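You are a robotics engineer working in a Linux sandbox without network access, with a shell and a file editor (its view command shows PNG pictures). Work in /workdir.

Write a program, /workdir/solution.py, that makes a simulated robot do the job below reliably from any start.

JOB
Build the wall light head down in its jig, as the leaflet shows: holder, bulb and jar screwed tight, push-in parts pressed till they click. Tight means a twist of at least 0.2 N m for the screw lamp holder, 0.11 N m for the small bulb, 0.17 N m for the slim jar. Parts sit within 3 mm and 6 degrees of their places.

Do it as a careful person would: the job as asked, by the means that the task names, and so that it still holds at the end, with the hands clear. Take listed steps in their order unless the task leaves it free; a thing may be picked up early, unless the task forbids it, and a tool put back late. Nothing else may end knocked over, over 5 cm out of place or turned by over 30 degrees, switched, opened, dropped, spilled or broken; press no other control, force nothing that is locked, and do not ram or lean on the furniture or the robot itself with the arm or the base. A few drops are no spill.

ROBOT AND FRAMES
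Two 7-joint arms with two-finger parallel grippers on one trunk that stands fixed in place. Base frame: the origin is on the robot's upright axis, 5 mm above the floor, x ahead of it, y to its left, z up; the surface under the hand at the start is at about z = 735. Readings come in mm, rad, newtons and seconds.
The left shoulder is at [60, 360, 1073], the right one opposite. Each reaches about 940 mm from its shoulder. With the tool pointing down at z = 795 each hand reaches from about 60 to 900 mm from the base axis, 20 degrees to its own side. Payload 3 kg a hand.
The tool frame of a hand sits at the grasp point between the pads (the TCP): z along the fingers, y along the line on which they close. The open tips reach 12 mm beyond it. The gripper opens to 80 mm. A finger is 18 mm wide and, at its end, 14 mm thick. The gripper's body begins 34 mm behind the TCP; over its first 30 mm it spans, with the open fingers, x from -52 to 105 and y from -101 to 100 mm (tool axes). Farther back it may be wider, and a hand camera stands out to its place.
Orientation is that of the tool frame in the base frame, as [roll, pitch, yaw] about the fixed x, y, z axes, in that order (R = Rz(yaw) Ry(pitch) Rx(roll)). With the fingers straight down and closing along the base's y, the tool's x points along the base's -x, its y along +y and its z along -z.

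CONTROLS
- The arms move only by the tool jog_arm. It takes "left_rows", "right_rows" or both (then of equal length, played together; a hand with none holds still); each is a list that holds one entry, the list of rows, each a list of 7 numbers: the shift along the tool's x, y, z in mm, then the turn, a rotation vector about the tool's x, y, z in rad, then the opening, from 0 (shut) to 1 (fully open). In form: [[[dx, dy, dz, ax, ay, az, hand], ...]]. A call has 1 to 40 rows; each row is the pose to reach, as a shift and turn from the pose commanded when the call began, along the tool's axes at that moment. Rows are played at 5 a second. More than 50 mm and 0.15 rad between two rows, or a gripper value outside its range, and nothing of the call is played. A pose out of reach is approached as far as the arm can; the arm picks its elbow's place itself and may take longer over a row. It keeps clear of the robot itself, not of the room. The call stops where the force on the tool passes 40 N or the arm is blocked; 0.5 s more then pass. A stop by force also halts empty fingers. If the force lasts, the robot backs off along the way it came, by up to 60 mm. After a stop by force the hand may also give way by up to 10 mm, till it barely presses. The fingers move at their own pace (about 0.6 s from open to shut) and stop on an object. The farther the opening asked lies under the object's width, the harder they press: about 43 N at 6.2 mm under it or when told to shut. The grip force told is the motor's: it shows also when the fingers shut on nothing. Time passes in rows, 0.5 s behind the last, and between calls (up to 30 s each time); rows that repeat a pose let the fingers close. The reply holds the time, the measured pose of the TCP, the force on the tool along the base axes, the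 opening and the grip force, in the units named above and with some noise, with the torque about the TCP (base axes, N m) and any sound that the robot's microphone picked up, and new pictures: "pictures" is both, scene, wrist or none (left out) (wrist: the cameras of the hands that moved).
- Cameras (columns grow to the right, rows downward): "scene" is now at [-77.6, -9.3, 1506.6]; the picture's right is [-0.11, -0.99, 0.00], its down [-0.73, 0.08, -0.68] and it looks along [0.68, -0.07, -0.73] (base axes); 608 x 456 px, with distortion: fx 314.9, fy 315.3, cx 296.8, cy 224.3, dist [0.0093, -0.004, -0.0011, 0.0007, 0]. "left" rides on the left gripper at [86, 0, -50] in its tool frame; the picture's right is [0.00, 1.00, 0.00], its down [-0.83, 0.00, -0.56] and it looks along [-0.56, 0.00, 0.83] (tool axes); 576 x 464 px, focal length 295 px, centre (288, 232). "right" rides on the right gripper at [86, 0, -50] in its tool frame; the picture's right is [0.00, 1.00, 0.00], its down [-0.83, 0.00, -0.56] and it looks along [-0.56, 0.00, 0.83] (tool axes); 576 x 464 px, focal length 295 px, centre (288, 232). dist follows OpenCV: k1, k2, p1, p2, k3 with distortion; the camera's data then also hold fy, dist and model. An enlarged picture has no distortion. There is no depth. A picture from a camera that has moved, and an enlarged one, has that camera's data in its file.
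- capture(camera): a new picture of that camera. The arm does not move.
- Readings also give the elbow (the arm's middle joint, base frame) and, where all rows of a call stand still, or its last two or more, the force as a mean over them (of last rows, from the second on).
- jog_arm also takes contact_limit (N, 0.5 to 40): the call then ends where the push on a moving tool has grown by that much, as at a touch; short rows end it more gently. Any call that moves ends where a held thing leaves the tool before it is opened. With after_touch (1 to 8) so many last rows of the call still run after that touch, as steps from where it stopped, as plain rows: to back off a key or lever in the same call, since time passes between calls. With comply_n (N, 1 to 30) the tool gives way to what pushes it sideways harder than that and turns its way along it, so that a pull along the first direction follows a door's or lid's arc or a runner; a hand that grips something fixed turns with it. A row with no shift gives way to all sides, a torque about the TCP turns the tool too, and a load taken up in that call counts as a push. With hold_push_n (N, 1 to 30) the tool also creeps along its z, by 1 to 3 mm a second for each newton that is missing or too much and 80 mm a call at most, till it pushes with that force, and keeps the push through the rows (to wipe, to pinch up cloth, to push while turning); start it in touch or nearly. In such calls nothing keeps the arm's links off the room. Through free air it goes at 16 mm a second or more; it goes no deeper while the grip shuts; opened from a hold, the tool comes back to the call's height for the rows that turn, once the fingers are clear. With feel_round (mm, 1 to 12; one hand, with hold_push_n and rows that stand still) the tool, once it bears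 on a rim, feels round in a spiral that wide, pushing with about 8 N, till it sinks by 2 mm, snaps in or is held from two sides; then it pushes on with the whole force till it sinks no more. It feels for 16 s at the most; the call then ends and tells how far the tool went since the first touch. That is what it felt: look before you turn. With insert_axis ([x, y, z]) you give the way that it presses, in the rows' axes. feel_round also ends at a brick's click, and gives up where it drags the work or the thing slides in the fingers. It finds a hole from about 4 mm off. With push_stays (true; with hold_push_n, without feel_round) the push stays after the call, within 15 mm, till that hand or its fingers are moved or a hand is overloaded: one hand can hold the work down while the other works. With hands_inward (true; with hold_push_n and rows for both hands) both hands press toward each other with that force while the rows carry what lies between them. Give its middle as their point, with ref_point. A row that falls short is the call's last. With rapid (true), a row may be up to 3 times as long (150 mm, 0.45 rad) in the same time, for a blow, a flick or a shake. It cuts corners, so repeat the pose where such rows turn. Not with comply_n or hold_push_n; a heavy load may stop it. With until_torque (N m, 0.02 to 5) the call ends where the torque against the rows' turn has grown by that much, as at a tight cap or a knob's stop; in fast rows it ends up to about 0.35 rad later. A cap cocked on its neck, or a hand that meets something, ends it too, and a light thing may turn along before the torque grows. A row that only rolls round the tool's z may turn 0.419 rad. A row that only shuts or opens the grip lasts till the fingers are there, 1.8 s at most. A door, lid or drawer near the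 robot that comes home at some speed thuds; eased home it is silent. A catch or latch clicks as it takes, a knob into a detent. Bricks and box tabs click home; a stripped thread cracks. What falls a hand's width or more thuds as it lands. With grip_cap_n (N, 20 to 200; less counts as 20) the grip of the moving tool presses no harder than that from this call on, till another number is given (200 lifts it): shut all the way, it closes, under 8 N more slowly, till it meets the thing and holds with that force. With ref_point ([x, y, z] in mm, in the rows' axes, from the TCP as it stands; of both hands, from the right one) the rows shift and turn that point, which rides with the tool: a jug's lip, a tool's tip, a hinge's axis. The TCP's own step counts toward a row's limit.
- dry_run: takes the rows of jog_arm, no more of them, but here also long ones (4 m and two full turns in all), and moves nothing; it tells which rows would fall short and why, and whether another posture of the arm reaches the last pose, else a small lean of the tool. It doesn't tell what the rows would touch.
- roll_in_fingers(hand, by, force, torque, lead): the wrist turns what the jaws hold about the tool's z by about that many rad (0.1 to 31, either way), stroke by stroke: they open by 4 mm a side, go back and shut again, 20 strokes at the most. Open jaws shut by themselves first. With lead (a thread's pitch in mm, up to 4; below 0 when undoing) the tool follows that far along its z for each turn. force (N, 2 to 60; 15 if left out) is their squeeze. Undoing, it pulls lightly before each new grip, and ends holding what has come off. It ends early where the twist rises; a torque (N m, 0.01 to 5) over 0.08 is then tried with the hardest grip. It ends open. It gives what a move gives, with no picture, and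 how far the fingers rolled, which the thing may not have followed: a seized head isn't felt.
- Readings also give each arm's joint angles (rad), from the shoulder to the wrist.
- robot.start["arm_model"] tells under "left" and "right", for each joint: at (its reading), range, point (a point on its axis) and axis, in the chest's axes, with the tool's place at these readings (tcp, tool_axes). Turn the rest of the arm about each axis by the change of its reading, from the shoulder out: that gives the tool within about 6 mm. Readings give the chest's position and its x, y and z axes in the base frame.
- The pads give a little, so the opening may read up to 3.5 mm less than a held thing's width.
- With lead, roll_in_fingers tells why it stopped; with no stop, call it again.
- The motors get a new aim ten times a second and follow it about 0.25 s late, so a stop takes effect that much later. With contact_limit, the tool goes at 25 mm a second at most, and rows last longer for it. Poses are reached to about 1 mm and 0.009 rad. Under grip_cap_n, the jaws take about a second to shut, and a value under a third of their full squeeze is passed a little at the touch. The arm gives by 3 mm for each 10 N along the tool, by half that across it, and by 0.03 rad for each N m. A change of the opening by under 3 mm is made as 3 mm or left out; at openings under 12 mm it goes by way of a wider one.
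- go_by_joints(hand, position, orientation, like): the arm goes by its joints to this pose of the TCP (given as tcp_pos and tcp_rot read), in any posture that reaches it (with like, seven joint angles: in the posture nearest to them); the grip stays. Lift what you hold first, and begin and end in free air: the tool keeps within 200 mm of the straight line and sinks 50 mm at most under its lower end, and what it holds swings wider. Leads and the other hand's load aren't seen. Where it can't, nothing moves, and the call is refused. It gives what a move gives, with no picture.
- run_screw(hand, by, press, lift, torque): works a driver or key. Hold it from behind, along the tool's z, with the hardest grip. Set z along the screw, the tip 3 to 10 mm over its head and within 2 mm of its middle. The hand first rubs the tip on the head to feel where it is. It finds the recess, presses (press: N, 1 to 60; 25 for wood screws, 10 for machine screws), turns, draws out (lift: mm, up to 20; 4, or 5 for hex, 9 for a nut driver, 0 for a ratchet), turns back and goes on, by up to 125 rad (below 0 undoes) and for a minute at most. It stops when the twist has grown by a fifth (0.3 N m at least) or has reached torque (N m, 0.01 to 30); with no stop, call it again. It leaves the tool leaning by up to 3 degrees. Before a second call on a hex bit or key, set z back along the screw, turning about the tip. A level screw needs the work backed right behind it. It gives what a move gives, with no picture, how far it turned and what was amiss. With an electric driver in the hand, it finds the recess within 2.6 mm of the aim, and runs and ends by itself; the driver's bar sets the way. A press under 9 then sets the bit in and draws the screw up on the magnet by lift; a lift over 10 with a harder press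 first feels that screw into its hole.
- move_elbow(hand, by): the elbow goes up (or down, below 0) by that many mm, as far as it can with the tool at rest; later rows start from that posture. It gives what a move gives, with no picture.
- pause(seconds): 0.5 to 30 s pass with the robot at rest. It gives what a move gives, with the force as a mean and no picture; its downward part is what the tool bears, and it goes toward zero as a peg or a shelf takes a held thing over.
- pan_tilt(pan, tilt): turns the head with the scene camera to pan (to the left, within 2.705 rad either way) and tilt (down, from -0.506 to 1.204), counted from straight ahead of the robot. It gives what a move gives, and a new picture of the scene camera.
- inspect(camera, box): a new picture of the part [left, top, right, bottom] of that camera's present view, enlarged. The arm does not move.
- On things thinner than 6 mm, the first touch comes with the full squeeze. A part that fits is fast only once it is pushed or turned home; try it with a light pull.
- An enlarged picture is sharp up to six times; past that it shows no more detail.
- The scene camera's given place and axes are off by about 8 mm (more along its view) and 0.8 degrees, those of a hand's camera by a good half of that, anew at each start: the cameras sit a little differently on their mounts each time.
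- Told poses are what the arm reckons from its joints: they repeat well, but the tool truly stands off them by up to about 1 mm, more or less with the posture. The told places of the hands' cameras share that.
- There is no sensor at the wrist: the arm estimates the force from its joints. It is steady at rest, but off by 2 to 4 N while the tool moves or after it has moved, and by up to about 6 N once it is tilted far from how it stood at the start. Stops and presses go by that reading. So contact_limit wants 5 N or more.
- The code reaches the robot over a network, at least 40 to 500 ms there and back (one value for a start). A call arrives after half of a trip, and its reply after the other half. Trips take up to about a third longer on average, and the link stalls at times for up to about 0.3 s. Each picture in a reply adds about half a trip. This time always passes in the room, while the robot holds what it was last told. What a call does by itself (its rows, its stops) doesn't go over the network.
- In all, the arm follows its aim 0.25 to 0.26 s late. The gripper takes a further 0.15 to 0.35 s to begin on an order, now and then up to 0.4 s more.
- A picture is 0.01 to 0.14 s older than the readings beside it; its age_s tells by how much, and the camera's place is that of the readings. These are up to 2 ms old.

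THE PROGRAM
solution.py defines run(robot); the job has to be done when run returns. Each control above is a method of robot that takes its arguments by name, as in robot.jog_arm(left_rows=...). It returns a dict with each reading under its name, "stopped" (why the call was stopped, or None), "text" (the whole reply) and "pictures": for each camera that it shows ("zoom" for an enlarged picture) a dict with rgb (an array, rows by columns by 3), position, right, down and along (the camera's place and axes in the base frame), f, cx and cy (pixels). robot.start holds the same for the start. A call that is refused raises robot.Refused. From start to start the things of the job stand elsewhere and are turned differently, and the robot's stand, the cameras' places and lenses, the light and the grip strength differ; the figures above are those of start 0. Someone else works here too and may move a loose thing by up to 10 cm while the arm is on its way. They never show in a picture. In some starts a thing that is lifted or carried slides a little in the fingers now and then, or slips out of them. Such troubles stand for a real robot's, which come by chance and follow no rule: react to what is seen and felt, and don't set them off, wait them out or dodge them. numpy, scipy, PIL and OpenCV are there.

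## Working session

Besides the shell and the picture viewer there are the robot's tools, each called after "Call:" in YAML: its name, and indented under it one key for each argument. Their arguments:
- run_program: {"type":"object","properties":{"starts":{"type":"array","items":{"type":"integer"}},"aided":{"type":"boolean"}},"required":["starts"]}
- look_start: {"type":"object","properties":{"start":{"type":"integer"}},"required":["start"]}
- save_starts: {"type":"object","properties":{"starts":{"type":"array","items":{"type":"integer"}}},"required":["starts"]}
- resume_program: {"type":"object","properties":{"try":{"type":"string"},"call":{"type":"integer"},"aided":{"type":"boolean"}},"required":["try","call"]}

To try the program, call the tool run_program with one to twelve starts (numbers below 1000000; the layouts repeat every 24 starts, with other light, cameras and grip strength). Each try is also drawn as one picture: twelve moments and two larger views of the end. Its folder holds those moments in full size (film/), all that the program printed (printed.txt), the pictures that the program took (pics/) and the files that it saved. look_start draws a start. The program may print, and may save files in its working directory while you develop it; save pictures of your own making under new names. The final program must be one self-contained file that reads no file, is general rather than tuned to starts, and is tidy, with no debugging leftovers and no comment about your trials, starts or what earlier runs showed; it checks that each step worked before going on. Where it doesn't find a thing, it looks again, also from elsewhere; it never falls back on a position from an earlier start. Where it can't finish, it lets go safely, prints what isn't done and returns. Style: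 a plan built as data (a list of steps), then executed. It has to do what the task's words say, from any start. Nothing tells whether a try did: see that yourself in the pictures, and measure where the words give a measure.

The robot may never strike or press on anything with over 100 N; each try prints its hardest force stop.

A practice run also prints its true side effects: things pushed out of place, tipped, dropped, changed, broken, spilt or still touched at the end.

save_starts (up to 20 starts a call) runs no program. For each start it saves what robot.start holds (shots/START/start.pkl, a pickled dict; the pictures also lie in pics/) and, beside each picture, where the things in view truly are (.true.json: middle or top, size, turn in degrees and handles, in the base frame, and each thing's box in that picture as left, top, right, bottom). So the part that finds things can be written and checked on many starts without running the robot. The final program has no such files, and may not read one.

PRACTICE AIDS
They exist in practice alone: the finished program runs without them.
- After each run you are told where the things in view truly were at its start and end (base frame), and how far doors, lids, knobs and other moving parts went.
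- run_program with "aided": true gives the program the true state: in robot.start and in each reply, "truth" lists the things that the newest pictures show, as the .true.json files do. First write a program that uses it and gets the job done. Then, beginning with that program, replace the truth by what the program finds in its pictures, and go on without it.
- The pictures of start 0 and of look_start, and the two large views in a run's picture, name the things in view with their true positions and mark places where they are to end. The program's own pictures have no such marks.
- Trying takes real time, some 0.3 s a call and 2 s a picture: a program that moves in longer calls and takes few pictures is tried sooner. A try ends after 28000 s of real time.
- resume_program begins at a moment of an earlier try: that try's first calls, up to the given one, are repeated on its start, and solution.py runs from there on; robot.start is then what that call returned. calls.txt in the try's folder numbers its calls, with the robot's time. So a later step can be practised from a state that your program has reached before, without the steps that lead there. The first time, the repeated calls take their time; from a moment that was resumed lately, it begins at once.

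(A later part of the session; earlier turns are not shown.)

View /workdir/v/b.png

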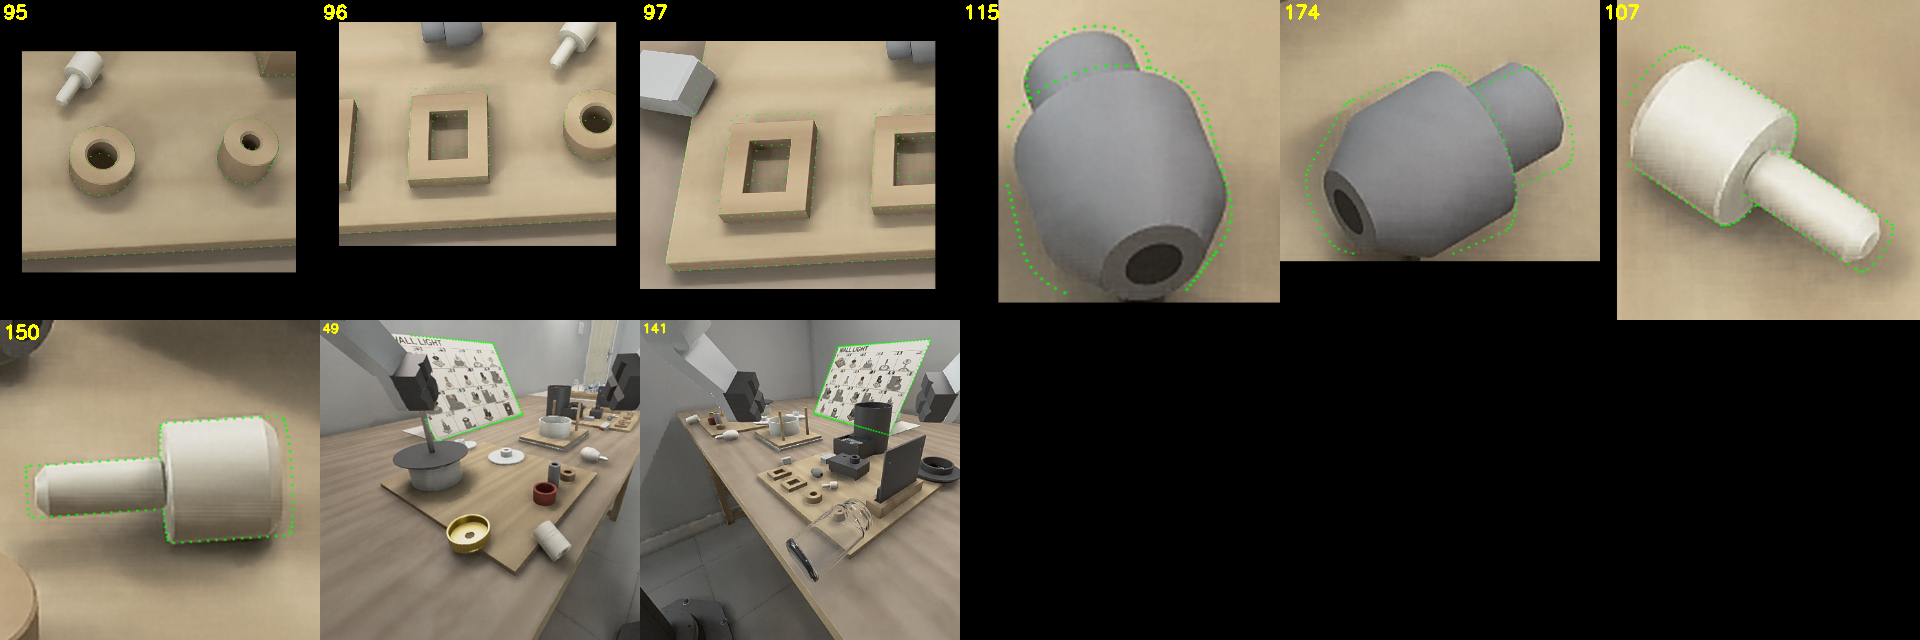

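```bash
cd /workdir && ls && ls src dev && wc -l src/*.py dev/*.py && cat src/00_head.py src/10_shape.py
```

```text
dev
pics
runs
shots
solution.py
src
start0
tools_truth.py
v
dev:
base0.py
cal.pkl
dat.py
e1.py
e2.py
lab.py
m1.py
m2.py
m3.py
mont.py
mot0.py

src:
00_head.py
10_shape.py
20_parts.py
30_fit.py
40_kin.py
   90 src/00_head.py
  171 src/10_shape.py
   53 src/20_parts.py
  172 src/30_fit.py
   72 src/40_kin.py
   23 dev/base0.py
    8 dev/dat.py
   24 dev/e1.py
   26 dev/e2.py
   86 dev/lab.py
   23 dev/m1.py
   11 dev/m2.py
   21 dev/m3.py
   25 dev/mont.py
   58 dev/mot0.py
  863 total
"""Builds the wall light head down in its jig, in the order of the leaflet.

Lengths are in mm, angles in rad, and a pose is a 4 x 4 matrix in the base frame.
"""
import itertools
from collections import namedtuple

import cv2
import numpy as np
from scipy.spatial.transform import Rotation

cv2.setNumThreads(1)

PI = np.pi
DEG = PI / 180
X, Y, Z = np.eye(3)


class Trouble(Exception):
    """A step did not work out as it was tried."""


# ---------------------------------------------------------------- poses

def unit(v):
    v = np.asarray(v, float)
    return v / np.maximum(np.linalg.norm(v, axis=-1, keepdims=True), 1e-12)


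def norm(v):
    return float(np.linalg.norm(v))


def pose(position=(0, 0, 0), axes=None):
    out = np.eye(4)
    out[:3, 3] = position
    if axes is not None:
        out[:3, :3] = axes[:3, :3]
    return out


def shift(x=0.0, y=0.0, z=0.0):
    return pose((x, y, z))


def turn(vector):
    return pose(axes=cv2.Rodrigues(np.asarray(vector, float))[0])


def turn_about(point, vector):
    return pose(point) @ turn(vector) @ pose(-np.asarray(point))


def rotvec(frame):
    return Rotation.from_matrix(frame[..., :3, :3]).as_rotvec()


def swing(a, b):
    """The shortest rotation vector that takes direction a to direction b."""
    axis = np.cross(a, b)
    return unit(axis) * np.arctan2(norm(axis), np.dot(a, b))


def inv(frame):
    return pose(-frame[:3, :3].T @ frame[:3, 3], frame[:3, :3].T)


def apply(frame, points):
    return np.asarray(points, float) @ frame[:3, :3].T + frame[:3, 3]


def gap(a, b):
    """Distance and angle between two poses."""
    return norm(a[:3, 3] - b[:3, 3]), norm(rotvec(inv(a) @ b))


def between(a, b, share):
    axes = a @ turn(share * rotvec(inv(a) @ b))
    return pose(a[:3, 3] + share * (b[:3, 3] - a[:3, 3]), axes)


def heading(frame):
    return np.arctan2(frame[1, 0], frame[0, 0])


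def wrap(angle, period=2 * PI):
    return (angle + period / 2) % period - period / 2


DOWN = turn(PI * Y)


# ---------------------------------------------------------------- solid models

WOOD, WHITE, GREY, BLACK, RED, BRASS, ORANGE, STEEL, GLASS = range(9)

Block = namedtuple("Block", "colour x y z")
Lathe = namedtuple("Lathe", "colour profile at", defaults=[(0, 0)])


def tube(colour, inner, outer, low, high, at=(0, 0)):
    return Lathe(colour, [(inner, low), (outer, low), (outer, high), (inner, high)], at)


def fence(colour, x, y, z, wall):
    """Four walls round the opening x by y."""
    wide = (x[0] - wall, x[1] + wall)
    return [Block(colour, wide, (y[0] - wall, y[0]), z), Block(colour, wide, (y[1], y[1] + wall), z),
            Block(colour, (wide[0], x[0]), y, z), Block(colour, (x[1], wide[1]), y, z)]


def both_sides(colour, x, y, z):
    return [Block(colour, x, y, z), Block(colour, x, (-y[1], -y[0]), z)]


def spread(low, high, step, least=1):
    count = max(least, int(round(abs(high - low) / step)))
    return low + (high - low) * (np.arange(count) + 0.5) / count


def columns(*parts):
    count = max(len(np.atleast_2d(part)) for part in parts)
    return np.hstack([np.broadcast_to(part, (count, np.shape(part)[-1])) for part in parts])


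class Shape:
    """A union of blocks and of solids of revolution (profiles of (r, z), counter-clockwise).

    marks are mouths of holes (x, y, z, r) that show all round; r is negative where they face down.
    """

    def __init__(self, *solids, marks=(), step=2.0):
        self.step = step
        blocks = [solid for solid in solids if isinstance(solid, Block)]
        self.lathes = [solid for solid in solids if isinstance(solid, Lathe)]
        self.boxes = np.array([block[1:] for block in blocks], float).reshape(-1, 3, 2)
        self.cones = np.array([(*lathe.at, *a, *b, lathe.colour) for lathe in self.lathes
                               for a, b in zip(lathe.profile, np.roll(lathe.profile, -1, axis=0))
                               if a[0] + b[0] > 0], float).reshape(-1, 7)
        self.colours = np.array([block.colour for block in blocks] + list(self.cones[:, 6]), int)
        edges = np.vstack([edge for box in self.boxes for edge in self.box_edges(box)]
                          + [edge for lathe in self.lathes for edge in self.rims(lathe)])
        first, second, both = (self.distance(edges[:, :3] + a * edges[:, 6:9] + b * edges[:, 9:]) > 0
                               for a, b in ((0.05, -0.04), (-0.04, 0.05), (0.05, 0.05)))
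        free = np.where(both, first & second, first | second)
        self.edges = np.vstack([edges[free]] + [self.circle((x, y), abs(r), z, (0, np.sign(r)), (0, -np.sign(r)))
                                                for x, y, z, r in marks])
        self.low, self.high = edges[:, :3].min(axis=0), edges[:, :3].max(axis=0)
        self.middle = (self.low + self.high) / 2
        self.radius = np.linalg.norm(edges[:, :3] - self.middle, axis=1).max()
        skin = np.vstack(list(self.faces(1.6 * step)))
        self.skin = skin[self.distance(skin[:, :3] + 0.1 * skin[:, 3:6]) > 0]
        self.points = np.vstack([self.skin[:, :3], self.edges[::2, :3]])

    def box_edges(self, box):
        for k, i, j in itertools.product(range(3), (0, 1), (0, 1)):
            along, first, second = np.roll(np.eye(3), -k, axis=0)
            corner = first * box[(k + 1) % 3, i] + second * box[(k + 2) % 3, j]
            points = corner + np.outer(spread(*box[k], self.step), along)
            yield columns(points, along, first * (2 * i - 1), second * (2 * j - 1))

    def circle(self, at, r, z, first, second, step=None):
        angles = spread(0, 2 * PI, (step or self.step) / r, 8)
        out = np.outer(np.cos(angles), X) + np.outer(np.sin(angles), Y)
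        return columns(r * out + (*at, z), np.cross(Z, out),
                       first[0] * out + first[1] * Z, second[0] * out + second[1] * Z)

    def rims(self, lathe):
        profile = np.array(lathe.profile, float)
        normals = unit(np.roll(profile, -1, axis=0) - profile)[:, ::-1] * (1, -1)
        for (r, z), before, after in zip(profile, np.roll(normals, 1, axis=0), normals):
            if r > 0 and before[0] * after[1] > before[1] * after[0]:
                yield self.circle(lathe.at, r, z, before, after)

    def faces(self, step):
        """Points of the surface, with normal and colour."""
        for (box, colour), k, i in itertools.product(zip(self.boxes, self.colours), range(3), (0, 1)):
            ticks = [[box[k, i]] if n == k else spread(*box[n], step) for n in range(3)]
            yield columns(list(itertools.product(*ticks)), np.eye(3)[k] * (2 * i - 1), [colour])
        for x, y, r0, z0, r1, z1, colour in self.cones:
            normal = unit((z1 - z0, r0 - r1))
            for share in spread(0, 1, step / np.hypot(r1 - r0, z1 - z0)):
                ring = self.circle((x, y), r0 + share * (r1 - r0), z0 + share * (z1 - z0), normal, normal, step)
                yield columns(ring[:, :3], ring[:, 6:9], [colour])

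    def outline(self, eye):
        """Points where the surface turns away from the eye, with tangent and outward direction."""
        sight = eye - self.edges[:, :3]
        edges = self.edges[(sight * self.edges[:, 6:9]).sum(axis=1) * (sight * self.edges[:, 9:]).sum(axis=1) < 0]
        found = [np.hstack([edges[:, :6], edges[:, 6:9] + 0.99 * edges[:, 9:]])]
        for x, y, r0, z0, r1, z1, _ in self.cones[self.cones[:, 5] > self.cones[:, 3] + 1.2]:
            cos = (r0 + (eye[2] - z0) * (r1 - r0) / (z1 - z0)) / max(np.hypot(eye[0] - x, eye[1] - y), 1e-6)
            if abs(cos) < 1:
                shares = spread(0, 1, self.step / np.hypot(r1 - r0, z1 - z0))
                for angle in np.arctan2(eye[1] - y, eye[0] - x) + np.arccos(cos) * np.array([1, -1]):
                    out = np.array([np.cos(angle), np.sin(angle), 0])
                    run = (r1 - r0) * out + (z1 - z0) * Z
                    side = np.empty((len(shares), 9))
                    side[:, :3] = r0 * out + (x, y, z0) + np.outer(shares, run)
                    side[:, 3:6], side[:, 6:] = run / norm(run), out
                    found.append(side)
        found = np.vstack(found)
        return found[:, :3], found[:, 3:6], unit(found[:, 6:])

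    def hit(self, eye, rays):
        """Where each ray first meets the shape, in lengths of the ray, and the colour there."""
        depths = []
        with np.errstate(divide="ignore", invalid="ignore"):
            if len(self.boxes):
                near, far = -np.inf, np.inf
                for k in range(3):
                    a, b = (np.outer(1 / rays[:, k], self.boxes[:, k, i] - eye[k]) for i in (0, 1))
                    near, far = np.maximum(near, np.minimum(a, b)), np.minimum(far, np.maximum(a, b))
                depths.append(np.where((near < far) & (near > 0), near, np.inf))
            if len(self.cones):
                x, y, r0, z0, r1, z1, _ = self.cones.T
                rise = np.where(z1 == z0, 0.01, z1 - z0)
                slope = (r1 - r0) / rise
                ox, oy, r = eye[0] - x, eye[1] - y, r0 + slope * (eye[2] - z0)
                dx, dy, dz = rays.T[:, :, None]
                a = dx * dx + dy * dy - (slope * dz) ** 2
                b = ox * dx + oy * dy - r * slope * dz
                root = np.sqrt(b * b - a * (ox * ox + oy * oy - r * r))
                both = np.stack([-b - root, root - b]) / a
                share = (eye[2] - z0 + both * dz) / rise
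                depths.append(np.where((share >= 0) & (share <= 1) & (both > 0), both, np.inf).min(axis=0))
        depths = np.hstack(depths)
        return depths.min(axis=1), self.colours[depths.argmin(axis=1)]

    def distance(self, points):
        """Distance of points from the surface, negative inside."""
        least = np.full(len(points), np.inf)
        for box in self.boxes:
            over = np.maximum(box[:, 0] - points, points - box[:, 1])
            outside = np.maximum(over, 0)
            least = np.minimum(least, np.sqrt(np.einsum("ij,ij->i", outside, outside))
                               + np.minimum(over.max(axis=1), 0))
        for lathe in self.lathes:
            start = np.array(lathe.profile, float)
            dr, dz = (np.roll(start, -1, axis=0) - start).T
            r = np.hypot(points[:, 0] - lathe.at[0], points[:, 1] - lathe.at[1])[:, None] - start[:, 0]
            z = points[:, 2:] - start[:, 1]
            share = np.clip((r * dr + z * dz) / (dr * dr + dz * dz), 0, 1)
            away = np.hypot(r - share * dr, z - share * dz)[:, 2 * start[:, 0] + dr > 0].min(axis=1)
            crossings = ((z >= 0) != (z >= dz)) & ((z * dr - r * dz) * dz > 0)
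            least = np.minimum(least, np.where(crossings.sum(axis=1) % 2, -away, away))
        return least


class Thing:
    """A shape with a place: in the base frame, or in the tool frame of the hand that holds it."""

    def __init__(self, name, shape, place=None, hand=None):
        self.name, self.shape, self.place, self.hand = name, shape, place, hand

    def at(self, tools):
        return tools[self.hand] @ self.place if self.hand else self.place

    @property
    def middle(self):
        return apply(self.place, self.shape.middle)
```

```bash
cd /workdir && cat src/20_parts.py src/30_fit.py src/40_kin.py
```

```text
# ---------------------------------------------------------------- the kit, each part as it stands in the jig

POST = [(0, 18), (4, 18), (4, 96), (2, 98), (0, 98)]
JIG = Shape(Block(STEEL, (-80, 100), (-70, 70), (2.3, 10)), Block(WOOD, (-78, 98), (-68, 68), (10, 18)),
            tube(WHITE, 42.3, 44.4, 18, 58), *fence(WOOD, (-7, 7), (-7, 7), (18, 36), 9.2),
            Lathe(WOOD, POST, (66.8, 39.8)), Lathe(WOOD, POST, (66.8, -39.8)), step=4)

LEFT_BOARD = Shape(Block(WOOD, (-75, 195), (-237, 73), (-9, 0)), tube(WHITE, 42.3, 44.4, 0, 40),
                   tube(WOOD, 7.5, 15, 0, 16, (140, -195)), step=4)
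RIGHT_BOARD = Shape(Block(WOOD, (-234, 36), (-135, 175), (-9, 0)), *fence(WOOD, (0.5, 13), (-51, 51), (0, 18), 7),
                    *fence(WOOD, (-206.6, -191.4), (-110.6, -89.4), (0, 10), 8),
                    *fence(WOOD, (-151.6, -136.4), (-110.6, -89.4), (0, 10), 8),
                    tube(WOOD, 6.5, 13, 0, 10, (-84, -100)), tube(WOOD, 3.5, 11, 0, 16, (-24, -100)), step=4)
LEAFLET = Shape(Block(WHITE, (0, 3), (-210, 210), (0, 297)), step=12)

SHAPES = {
    "hood": Shape(Lathe(BLACK, [(0, 17), (8, 17), (62, 50), (62, 52), (0, 52)]),
                  Lathe(STEEL, [(0, 52), (4.9, 52), (4.9, 148.5), (3.7, 150), (0, 150)]),
                  Block(BLACK, (-6, 6), (-6, 6), (0, 17)), step=3),
    "disc": Shape(Lathe(WHITE, [(5.6, 0), (40.5, 0), (41.9, 1.5), (41.9, 4.6), (40.5, 6), (13, 6), (13, 20),
                                (6.8, 20), (5.6, 19)]), marks=[(0, 0, 19, 5.6)]),
    "spacer": Shape(Lathe(GREY, [(6.8, 0), (9.95, 0), (9.95, 44), (6.8, 44), (5.6, 43), (5.6, 1)]),
                    marks=[(0, 0, 43, 5.6)], step=1.5),
    "lid": Shape(Lathe(BRASS, [(6.2, 0.2), (25.9, 0.2), (25.9, 15), (24, 15), (23, 14), (23, 3), (6.2, 3)])),
    "holder": Shape(Lathe(WHITE, [(6.7, 0.1), (13.5, 0.1), (13.5, 36.9), (8.8, 36.9), (7.3, 35.5), (7.3, 18),
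                                  (5.3, 18), (5.3, 1.5)]), marks=[(0, 0, 35.5, 7.3), (0, 0, 1.5, -5.3)], step=1.5),
    "sleeve": Shape(Lathe(RED, [(15.3, 0.1), (18, 0.1), (18, 21.9), (15.3, 21.9), (14.2, 21), (14.2, 1)])),
    "pipe": Shape(tube(BLACK, 42.9, 44.9, 0, 110), *fence(BLACK, (50.5, 89.5), (-32.5, 32.5), (0, 40), 2.5),
                  Block(BLACK, (43, 48), (-35, 35), (0, 40)), Block(BLACK, (50.5, 89.5), (-32.5, 32.5), (0, 22)),
                  *both_sides(BLACK, (89, 92), (35, 41), (0, 37)), *both_sides(BLACK, (28, 43), (32, 35), (0, 40)),
                  *both_sides(BLACK, (37, 43), (22, 32), (0, 40)),
                  Block(WHITE, (50.5, 62.7), (-32.5, 32.5), (22, 32.3)), Block(WHITE, (77.3, 89.5), (-32.5, 32.5), (22, 32.3)),
                  Block(WHITE, (62.7, 77.3), (-4.7, 4.7), (22, 32.3)),
                  *both_sides(WHITE, (62.7, 77.3), (25.3, 32.5), (22, 32.3)), step=3),
    "connector": Shape(Block(WHITE, (-7, 7), (-10, 10), (2, 31)), Block(WHITE, (-5.8, 5.8), (-8.8, 8.8), (0, 2)),
                       *both_sides(ORANGE, (-4.7, 4.7), (1, 8), (31, 34)), step=1.2),
    "cover": Shape(Block(BLACK, (-22, 22), (-35, 35), (6, 28.1)), *both_sides(BLACK, (-18, 18), (30, 32), (0, 6)),
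                   Lathe(BLACK, [(6.1, 28.1), (9.4, 28.1), (9.4, 40), (7.1, 40), (6.1, 39.2)], (0, -14)),
                   marks=[(11, 19, 28.1, 3.4)]),
    "grommet": Shape(Lathe(GREY, [(0, 0), (6, 0), (6, 10), (10, 10), (10, 21), (5, 28), (0, 28)]), step=1),
    "plate": Shape(Block(BLACK, (9, 12), (-50, 50), (0, 100)), Block(BLACK, (-12, 9), (9, 29), (63, 68)),
                   *both_sides(BLACK, (1.8, 9), (42, 46), (0, 40)), *both_sides(BLACK, (1.8, 4.9), (36.5, 42), (0, 40)),
                   marks=[(-3, 19, 68, 3.8)], step=3),
    "pin": Shape(Lathe(WHITE, [(0, 0), (3, 0), (3, 16), (7, 16), (7, 30), (0, 30)]), step=1),
    "bulb": Shape(Lathe(STEEL, [(0, 0), (3, 0), (6.7, 5), (6.7, 20), (0, 20)]),
                  Lathe(WHITE, [(0, 20), (8.3, 20), (15.6, 36), (15.6, 48), (14.8, 52.5), (11.5, 57.5), (6.2, 61), (0, 62)]),
                  step=1.5),
    "jar": Shape(Lathe(GLASS, [(0, 0), (21.3, 0), (21.3, 15), (26, 22), (26, 93), (24, 95), (0, 95)])),
    "collar": Shape(Lathe(BLACK, [(39, 0), (41, 0), (42.4, 2), (42.4, 7), (47, 7), (47, 10.3), (30, 10.3), (30, 24.6), (27.2, 24.6),
                                  (27.2, 7.5), (39, 7.5)])),
}


# ---------------------------------------------------------------- fitting models to pictures

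class Offset:
    """A small correction of a camera's pose."""

    def __init__(self):
        self.place = np.eye(4)


class View:
    """One picture, with the camera's pose and the state of both hands when it was taken."""

    def __init__(self, picture, mount, slack, tools, hands):
        self.rgb = np.ascontiguousarray(picture["rgb"], dtype=np.uint8)
        axes = np.array([picture["right"], picture["down"], picture["along"]]).T
        self.told = pose(picture["position"], Rotation.from_matrix(axes).as_matrix())
        self.f, self.centre = picture["f"], np.array([picture["cx"], picture["cy"]]) - 0.5
        self.size = np.array(self.rgb.shape[1::-1])
        self.mount, self.slack, self.tools, self.hands = mount, slack, tools, hands
        self.blurred = {}

    @property
    def camera(self):
        return self.told @ self.mount.place @ self.slack.place

    def pixels(self, local):
        return self.f * local[..., :2] / np.maximum(local[..., 2:], 1) + self.centre

    def project(self, points):
        return self.pixels(apply(inv(self.camera), points))

    def inside(self, pixels, margin=3):
        return ((pixels > margin) & (pixels < self.size - 1 - margin)).all(axis=-1)

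    def on_level(self, pixels, height):
        """Where the rays through pixels meet a level plane."""
        flat = (np.asarray(pixels, float) - self.centre) / self.f
        camera = self.camera
        rays = flat @ camera[:3, :2].T + camera[:3, 2]
        return camera[:3, 3] + rays * (height - camera[2, 3]) / np.minimum(rays[..., 2:], -0.05)

    def smooth(self, scale):
        if scale not in self.blurred:
            self.blurred[scale] = cv2.GaussianBlur(self.rgb, (0, 0), 0.7 * scale)
        return self.blurred[scale]

    def sees(self, points, things):
        """Which points no thing and no hand hides."""
        eye = self.camera[:3, 3]
        rays = points - eye
        length = np.linalg.norm(rays, axis=1)
        free = np.ones(len(points), bool)
        for thing in [*things, *self.hands]:
            place = thing.at(self.tools)
            middle = apply(place, thing.shape.middle) - eye
            along = np.clip(rays @ middle / length, 0, length)
            near = free & (middle @ middle - 2 * along * (rays @ middle) / length + along ** 2
                           < thing.shape.radius ** 2)
            if near.any():
                depth, colour = thing.shape.hit(apply(inv(place), eye), rays[near] @ place[:3, :3])
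                free[near] = ((1 - depth) * length[near] < 0.8) | (colour == GLASS)
        return free

    def contour(self, thing, others, most):
        """Visible outline points of a thing, in its own frame, and their normals in the picture."""
        place = thing.at(self.tools)
        local = inv(self.camera) @ place
        points, tangents, outward = thing.shape.outline(inv(local)[:3, 3])
        pixels = self.pixels(apply(local, points))
        run = self.pixels(apply(local, points + tangents)) - pixels
        long = np.linalg.norm(run, axis=1) * apply(local, points)[:, 2] / self.f > 0.25
        keep = np.flatnonzero(self.inside(pixels) & long)
        keep = keep[np.linspace(0, len(keep) - 1, min(len(keep), 2 * most)).astype(int)]
        keep = keep[self.sees(apply(place, points[keep] + 0.15 * outward[keep]), [thing, *others])]
        return points[keep], unit(run[keep, ::-1] * (1, -1))

    def edges(self, pixels, normals, reach):
        """For each outline pixel, how far along its normal the picture's edge lies, and how clear it is."""
        scale = 1 if reach < 9 else 2 if reach < 20 else 4
        steps = np.arange(-int(reach / scale) - 4, int(reach / scale) + 5) * scale
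        line = pixels[:, None] + steps[:, None] * normals[:, None]
        aside = 2 * scale * (normals[:, ::-1] * (1, -1))[:, None]
        left, middle, right = (cv2.remap(self.smooth(scale), (line + k * aside).astype(np.float32), None,
                                         cv2.INTER_LINEAR, borderMode=cv2.BORDER_REPLICATE).astype(np.float32)
                               for k in (-1, 0, 1))
        profile = (left + middle + right) / 3
        slope = np.linalg.norm(profile[:, 2:] - profile[:, :-2], axis=2)
        askew = np.linalg.norm(right - left, axis=2)[:, 2:-2] / 2
        before, here, after = slope[:, :-2], slope[:, 1:-1], slope[:, 2:]
        contrast = np.maximum(here - askew - np.percentile(slope, 20, axis=1, keepdims=True), 0)
        contrast /= 40 + profile[:, 2:-2].mean(axis=2)
        clear = contrast ** 2 / (contrast ** 2 + 0.05 ** 2) * (here >= before) * (here > after)
        merit = clear * contrast ** 0.3 * np.exp(-(steps[2:-2] / reach) ** 2)
        best = np.arange(len(pixels)), merit.argmax(axis=1)
        bend = np.minimum(before[best] + after[best] - 2 * here[best], -1e-3)
        return steps[2:-2][best[1]] + scale * np.clip((before[best] - after[best]) / (2 * bend), -1, 1), clear[best]


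Match = namedtuple("Match", "view thing points normals found clear grain")


def match(view, thing, others, reach, most=120):
    """Pairs the outline of a thing with the edges of a picture up to reach mm away."""
    points, normals = view.contour(thing, [other for other in others if other is not thing], most)
    if len(points) < 6:
        return None
    local = apply(inv(view.camera) @ thing.at(view.tools), points)
    grain = np.median(local[:, 2]) / view.f
    pixels = view.pixels(local)
    offsets, clear = view.edges(pixels, normals, float(np.clip(reach / grain, 2.5, 60)))
    return Match(view, thing, points, normals, (pixels * normals).sum(axis=1) + offsets, clear, grain)


def misses(pair):
    local = apply(inv(pair.view.camera) @ pair.thing.at(pair.view.tools), pair.points)
    return (pair.view.pixels(local) * pair.normals).sum(axis=1) - pair.found, local


def leeway(place, angle, height=None, lean=None):
    """How far a pose may be off: along x and y, about z, along z, and about x and y."""
    height, lean = place if height is None else height, angle if lean is None else lean
    return np.array([place, place, height, lean, lean, angle], float)


SLACK = leeway(0.25, 0.0008)


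def fit(views, things, free, others=(), reaches=(4, 2, 1, 0.5), most=120):
    """Moves things and camera offsets till the outlines lie on the pictures' edges.

    free maps each of them to its leeway. Returns the share of each thing's outline that was found.
    """
    index = {item: 6 * k for k, item in enumerate(free)}
    pivot = {item: pose(item.shape.middle if isinstance(item, Thing) else (0, 0, 0)) for item in free}
    start = {item: item.place @ pivot[item] for item in free}
    stiff = np.concatenate([np.zeros(0), *free.values()]) ** -2.0
    pairs = []
    for reach in reaches:
        pairs = [match(view, thing, [*things, *others], reach, most) for view in views for thing in things]
        pairs = [pair for pair in pairs if pair]
        for width in (0.6, 0.35, 0.2) if free else ():
            moved = [inv(start[item]) @ item.place @ pivot[item] for item in free]
            normal = np.diag(stiff)
            pull = stiff * np.concatenate([(*way[:3, 3], *rotvec(way)) for way in moved])
            for pair in pairs:
                miss, local = misses(pair)
                view = pair.view
                push = np.column_stack([pair.normals, -(pair.normals * local[:, :2]).sum(axis=1) / local[:, 2]])
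                push *= view.f / local[:, 2:]
                jacobian = np.zeros((len(miss), len(stiff)))
                for item in (view.mount, view.slack):
                    if item in index:
                        jacobian[:, index[item]:index[item] + 6] = -np.hstack([push, np.cross(local, push)])
                if pair.thing in index:
                    own = push @ (inv(view.camera) @ pair.thing.at(view.tools))[:3, :3]
                    k = index[pair.thing]
                    jacobian[:, k:k + 6] = np.hstack([own, np.cross(pair.points - pair.thing.shape.middle, own)])
                sigma = max(0.6, width * reach / pair.grain)
                weight = pair.clear / (1 + (miss / sigma) ** 2 / 2) ** 2 / (1.5 + 0.5 * sigma) ** 2
                normal += jacobian.T @ (jacobian * weight[:, None])
                pull += jacobian.T @ (weight * miss)
            step = -np.linalg.solve(normal, pull)
            for item, k in index.items():
                item.place = item.place @ pivot[item] @ pose(step[k:k + 3], turn(step[k + 3:k + 6])) @ inv(pivot[item])
    shares = []
    for thing in things:
        found = [pair.clear / (1 + (misses(pair)[0] / max(1.0, 0.3 / pair.grain)) ** 4)
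                 for pair in pairs if pair.thing is thing]
        shares.append(sum(part.sum() for part in found) / max(sum(map(len, found)), 20))
    return shares


# ---------------------------------------------------------------- the arm's joints

class Chain:
    """Forward and inverse kinematics of one arm, for many postures at once."""

    def __init__(self, model, chest):
        self.home = np.array(model["at"])
        self.low, self.high = np.array(model["range"]).T
        self.points = apply(chest, model["point"])
        self.axes = unit(model["axis"]) @ chest[:3, :3].T
        tool_axes = Rotation.from_matrix(np.array(model["tool_axes"]).T).as_matrix()
        self.tool = chest @ pose(model["tcp"], tool_axes)
        self.skew = np.array([np.cross(np.eye(3), axis) for axis in self.axes])
        self.easy = (self.low + self.high) / 2
        self.easy[[1, 3, 5]] = 0.2, 1.9, 1.1

    def forward(self, joints):
        """Tool poses, joint points and joint axes for rows of joint angles."""
        change = np.atleast_2d(joints) - self.home
        count = len(change)
        sin, cos = np.sin(change)[..., None, None], np.cos(change)[..., None, None]
        turns = np.eye(3) + sin * self.skew + (1 - cos) * (self.skew @ self.skew)
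        links = np.diff(np.vstack([self.points, self.tool[:3, 3]]), axis=0)
        frame, place = np.eye(3)[None], np.tile(self.points[0], (count, 1))
        points, axes = np.empty((2, count, 7, 3))
        for k in range(7):
            points[:, k], axes[:, k] = place, frame @ self.axes[k]
            frame = frame @ turns[:, k]
            place = place + frame @ links[k]
        tools = np.tile(np.eye(4), (count, 1, 1))
        tools[:, :3, :3], tools[:, :3, 3] = frame @ self.tool[:3, :3], place
        return tools, points, axes

    def track(self, goals, joints, rounds=24):
        """Joint angles that reach the goals from the given ones, and what each posture costs."""
        goals = np.asarray(goals).reshape(-1, 4, 4)
        joints = np.array(np.broadcast_to(joints, (len(goals), 7)))
        for k in range(rounds + 1):
            tools, points, axes = self.forward(joints)
            miss = np.hstack([(goals[:, :3, 3] - tools[:, :3, 3]) / 400,
                              rotvec(goals[:, :3, :3] @ tools[:, :3, :3].swapaxes(1, 2))])
            if k == rounds:
                break
            lever = np.cross(axes, tools[:, None, :3, 3] - points) / 400
            jacobian = np.concatenate([lever, axes], axis=2).swapaxes(1, 2)
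            wish = np.maximum(self.low + 0.45 - joints, 0) - np.maximum(joints - self.high + 0.45, 0)
            wish[:, 2] -= 0.25 * joints[:, 2]
            wish *= 0.8 * (k < rounds - 3)
            rest = miss[..., None] - jacobian @ wish[..., None]
            gram = jacobian @ jacobian.swapaxes(1, 2) + 0.002 * np.eye(6)
            step = wish + (jacobian.swapaxes(1, 2) @ np.linalg.solve(gram, rest))[..., 0]
            step /= np.maximum(np.abs(step).max(axis=1, keepdims=True) / 0.5, 1)
            joints = np.clip(joints + step, self.low, self.high)
        room = np.minimum(joints - self.low, self.high - joints)
        cost = (12 * (np.maximum(0.45 - room, 0) ** 2).sum(axis=1)
                + (joints - self.easy) ** 2 @ [0.03, 0.05, 0.5, 0.05, 0.08, 0.05, 0.02]
                + 8 * np.maximum(0.85 - joints[:, 3], 0) ** 2
                + 8 * np.maximum(0.35 - joints[:, 5], 0) ** 2)
        return joints, np.where(np.linalg.norm(miss, axis=1) < 0.003, cost, np.inf)

    def solve(self, goals):
        """The easiest elbow-up posture for each goal, and its cost (infinite if out of reach)."""
        goals = np.asarray(goals).reshape(-1, 4, 4)
        reach = goals[:, :3, 3] - 200 * goals[:, :3, 2] - self.points[0]
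        seeds = np.tile(self.easy, (2, len(goals), 1))
        seeds[..., 0] = np.arctan2(reach[:, 1], reach[:, 0]) * np.sign(self.axes[0, 2])
        seeds[..., 6] += [[-1.4], [1.4]]
        joints, cost = self.track(np.concatenate([goals, goals]), seeds.reshape(-1, 7))
        best = cost.reshape(2, -1).argmin(axis=0) * len(goals) + np.arange(len(goals))
        return joints[best], cost[best]
```

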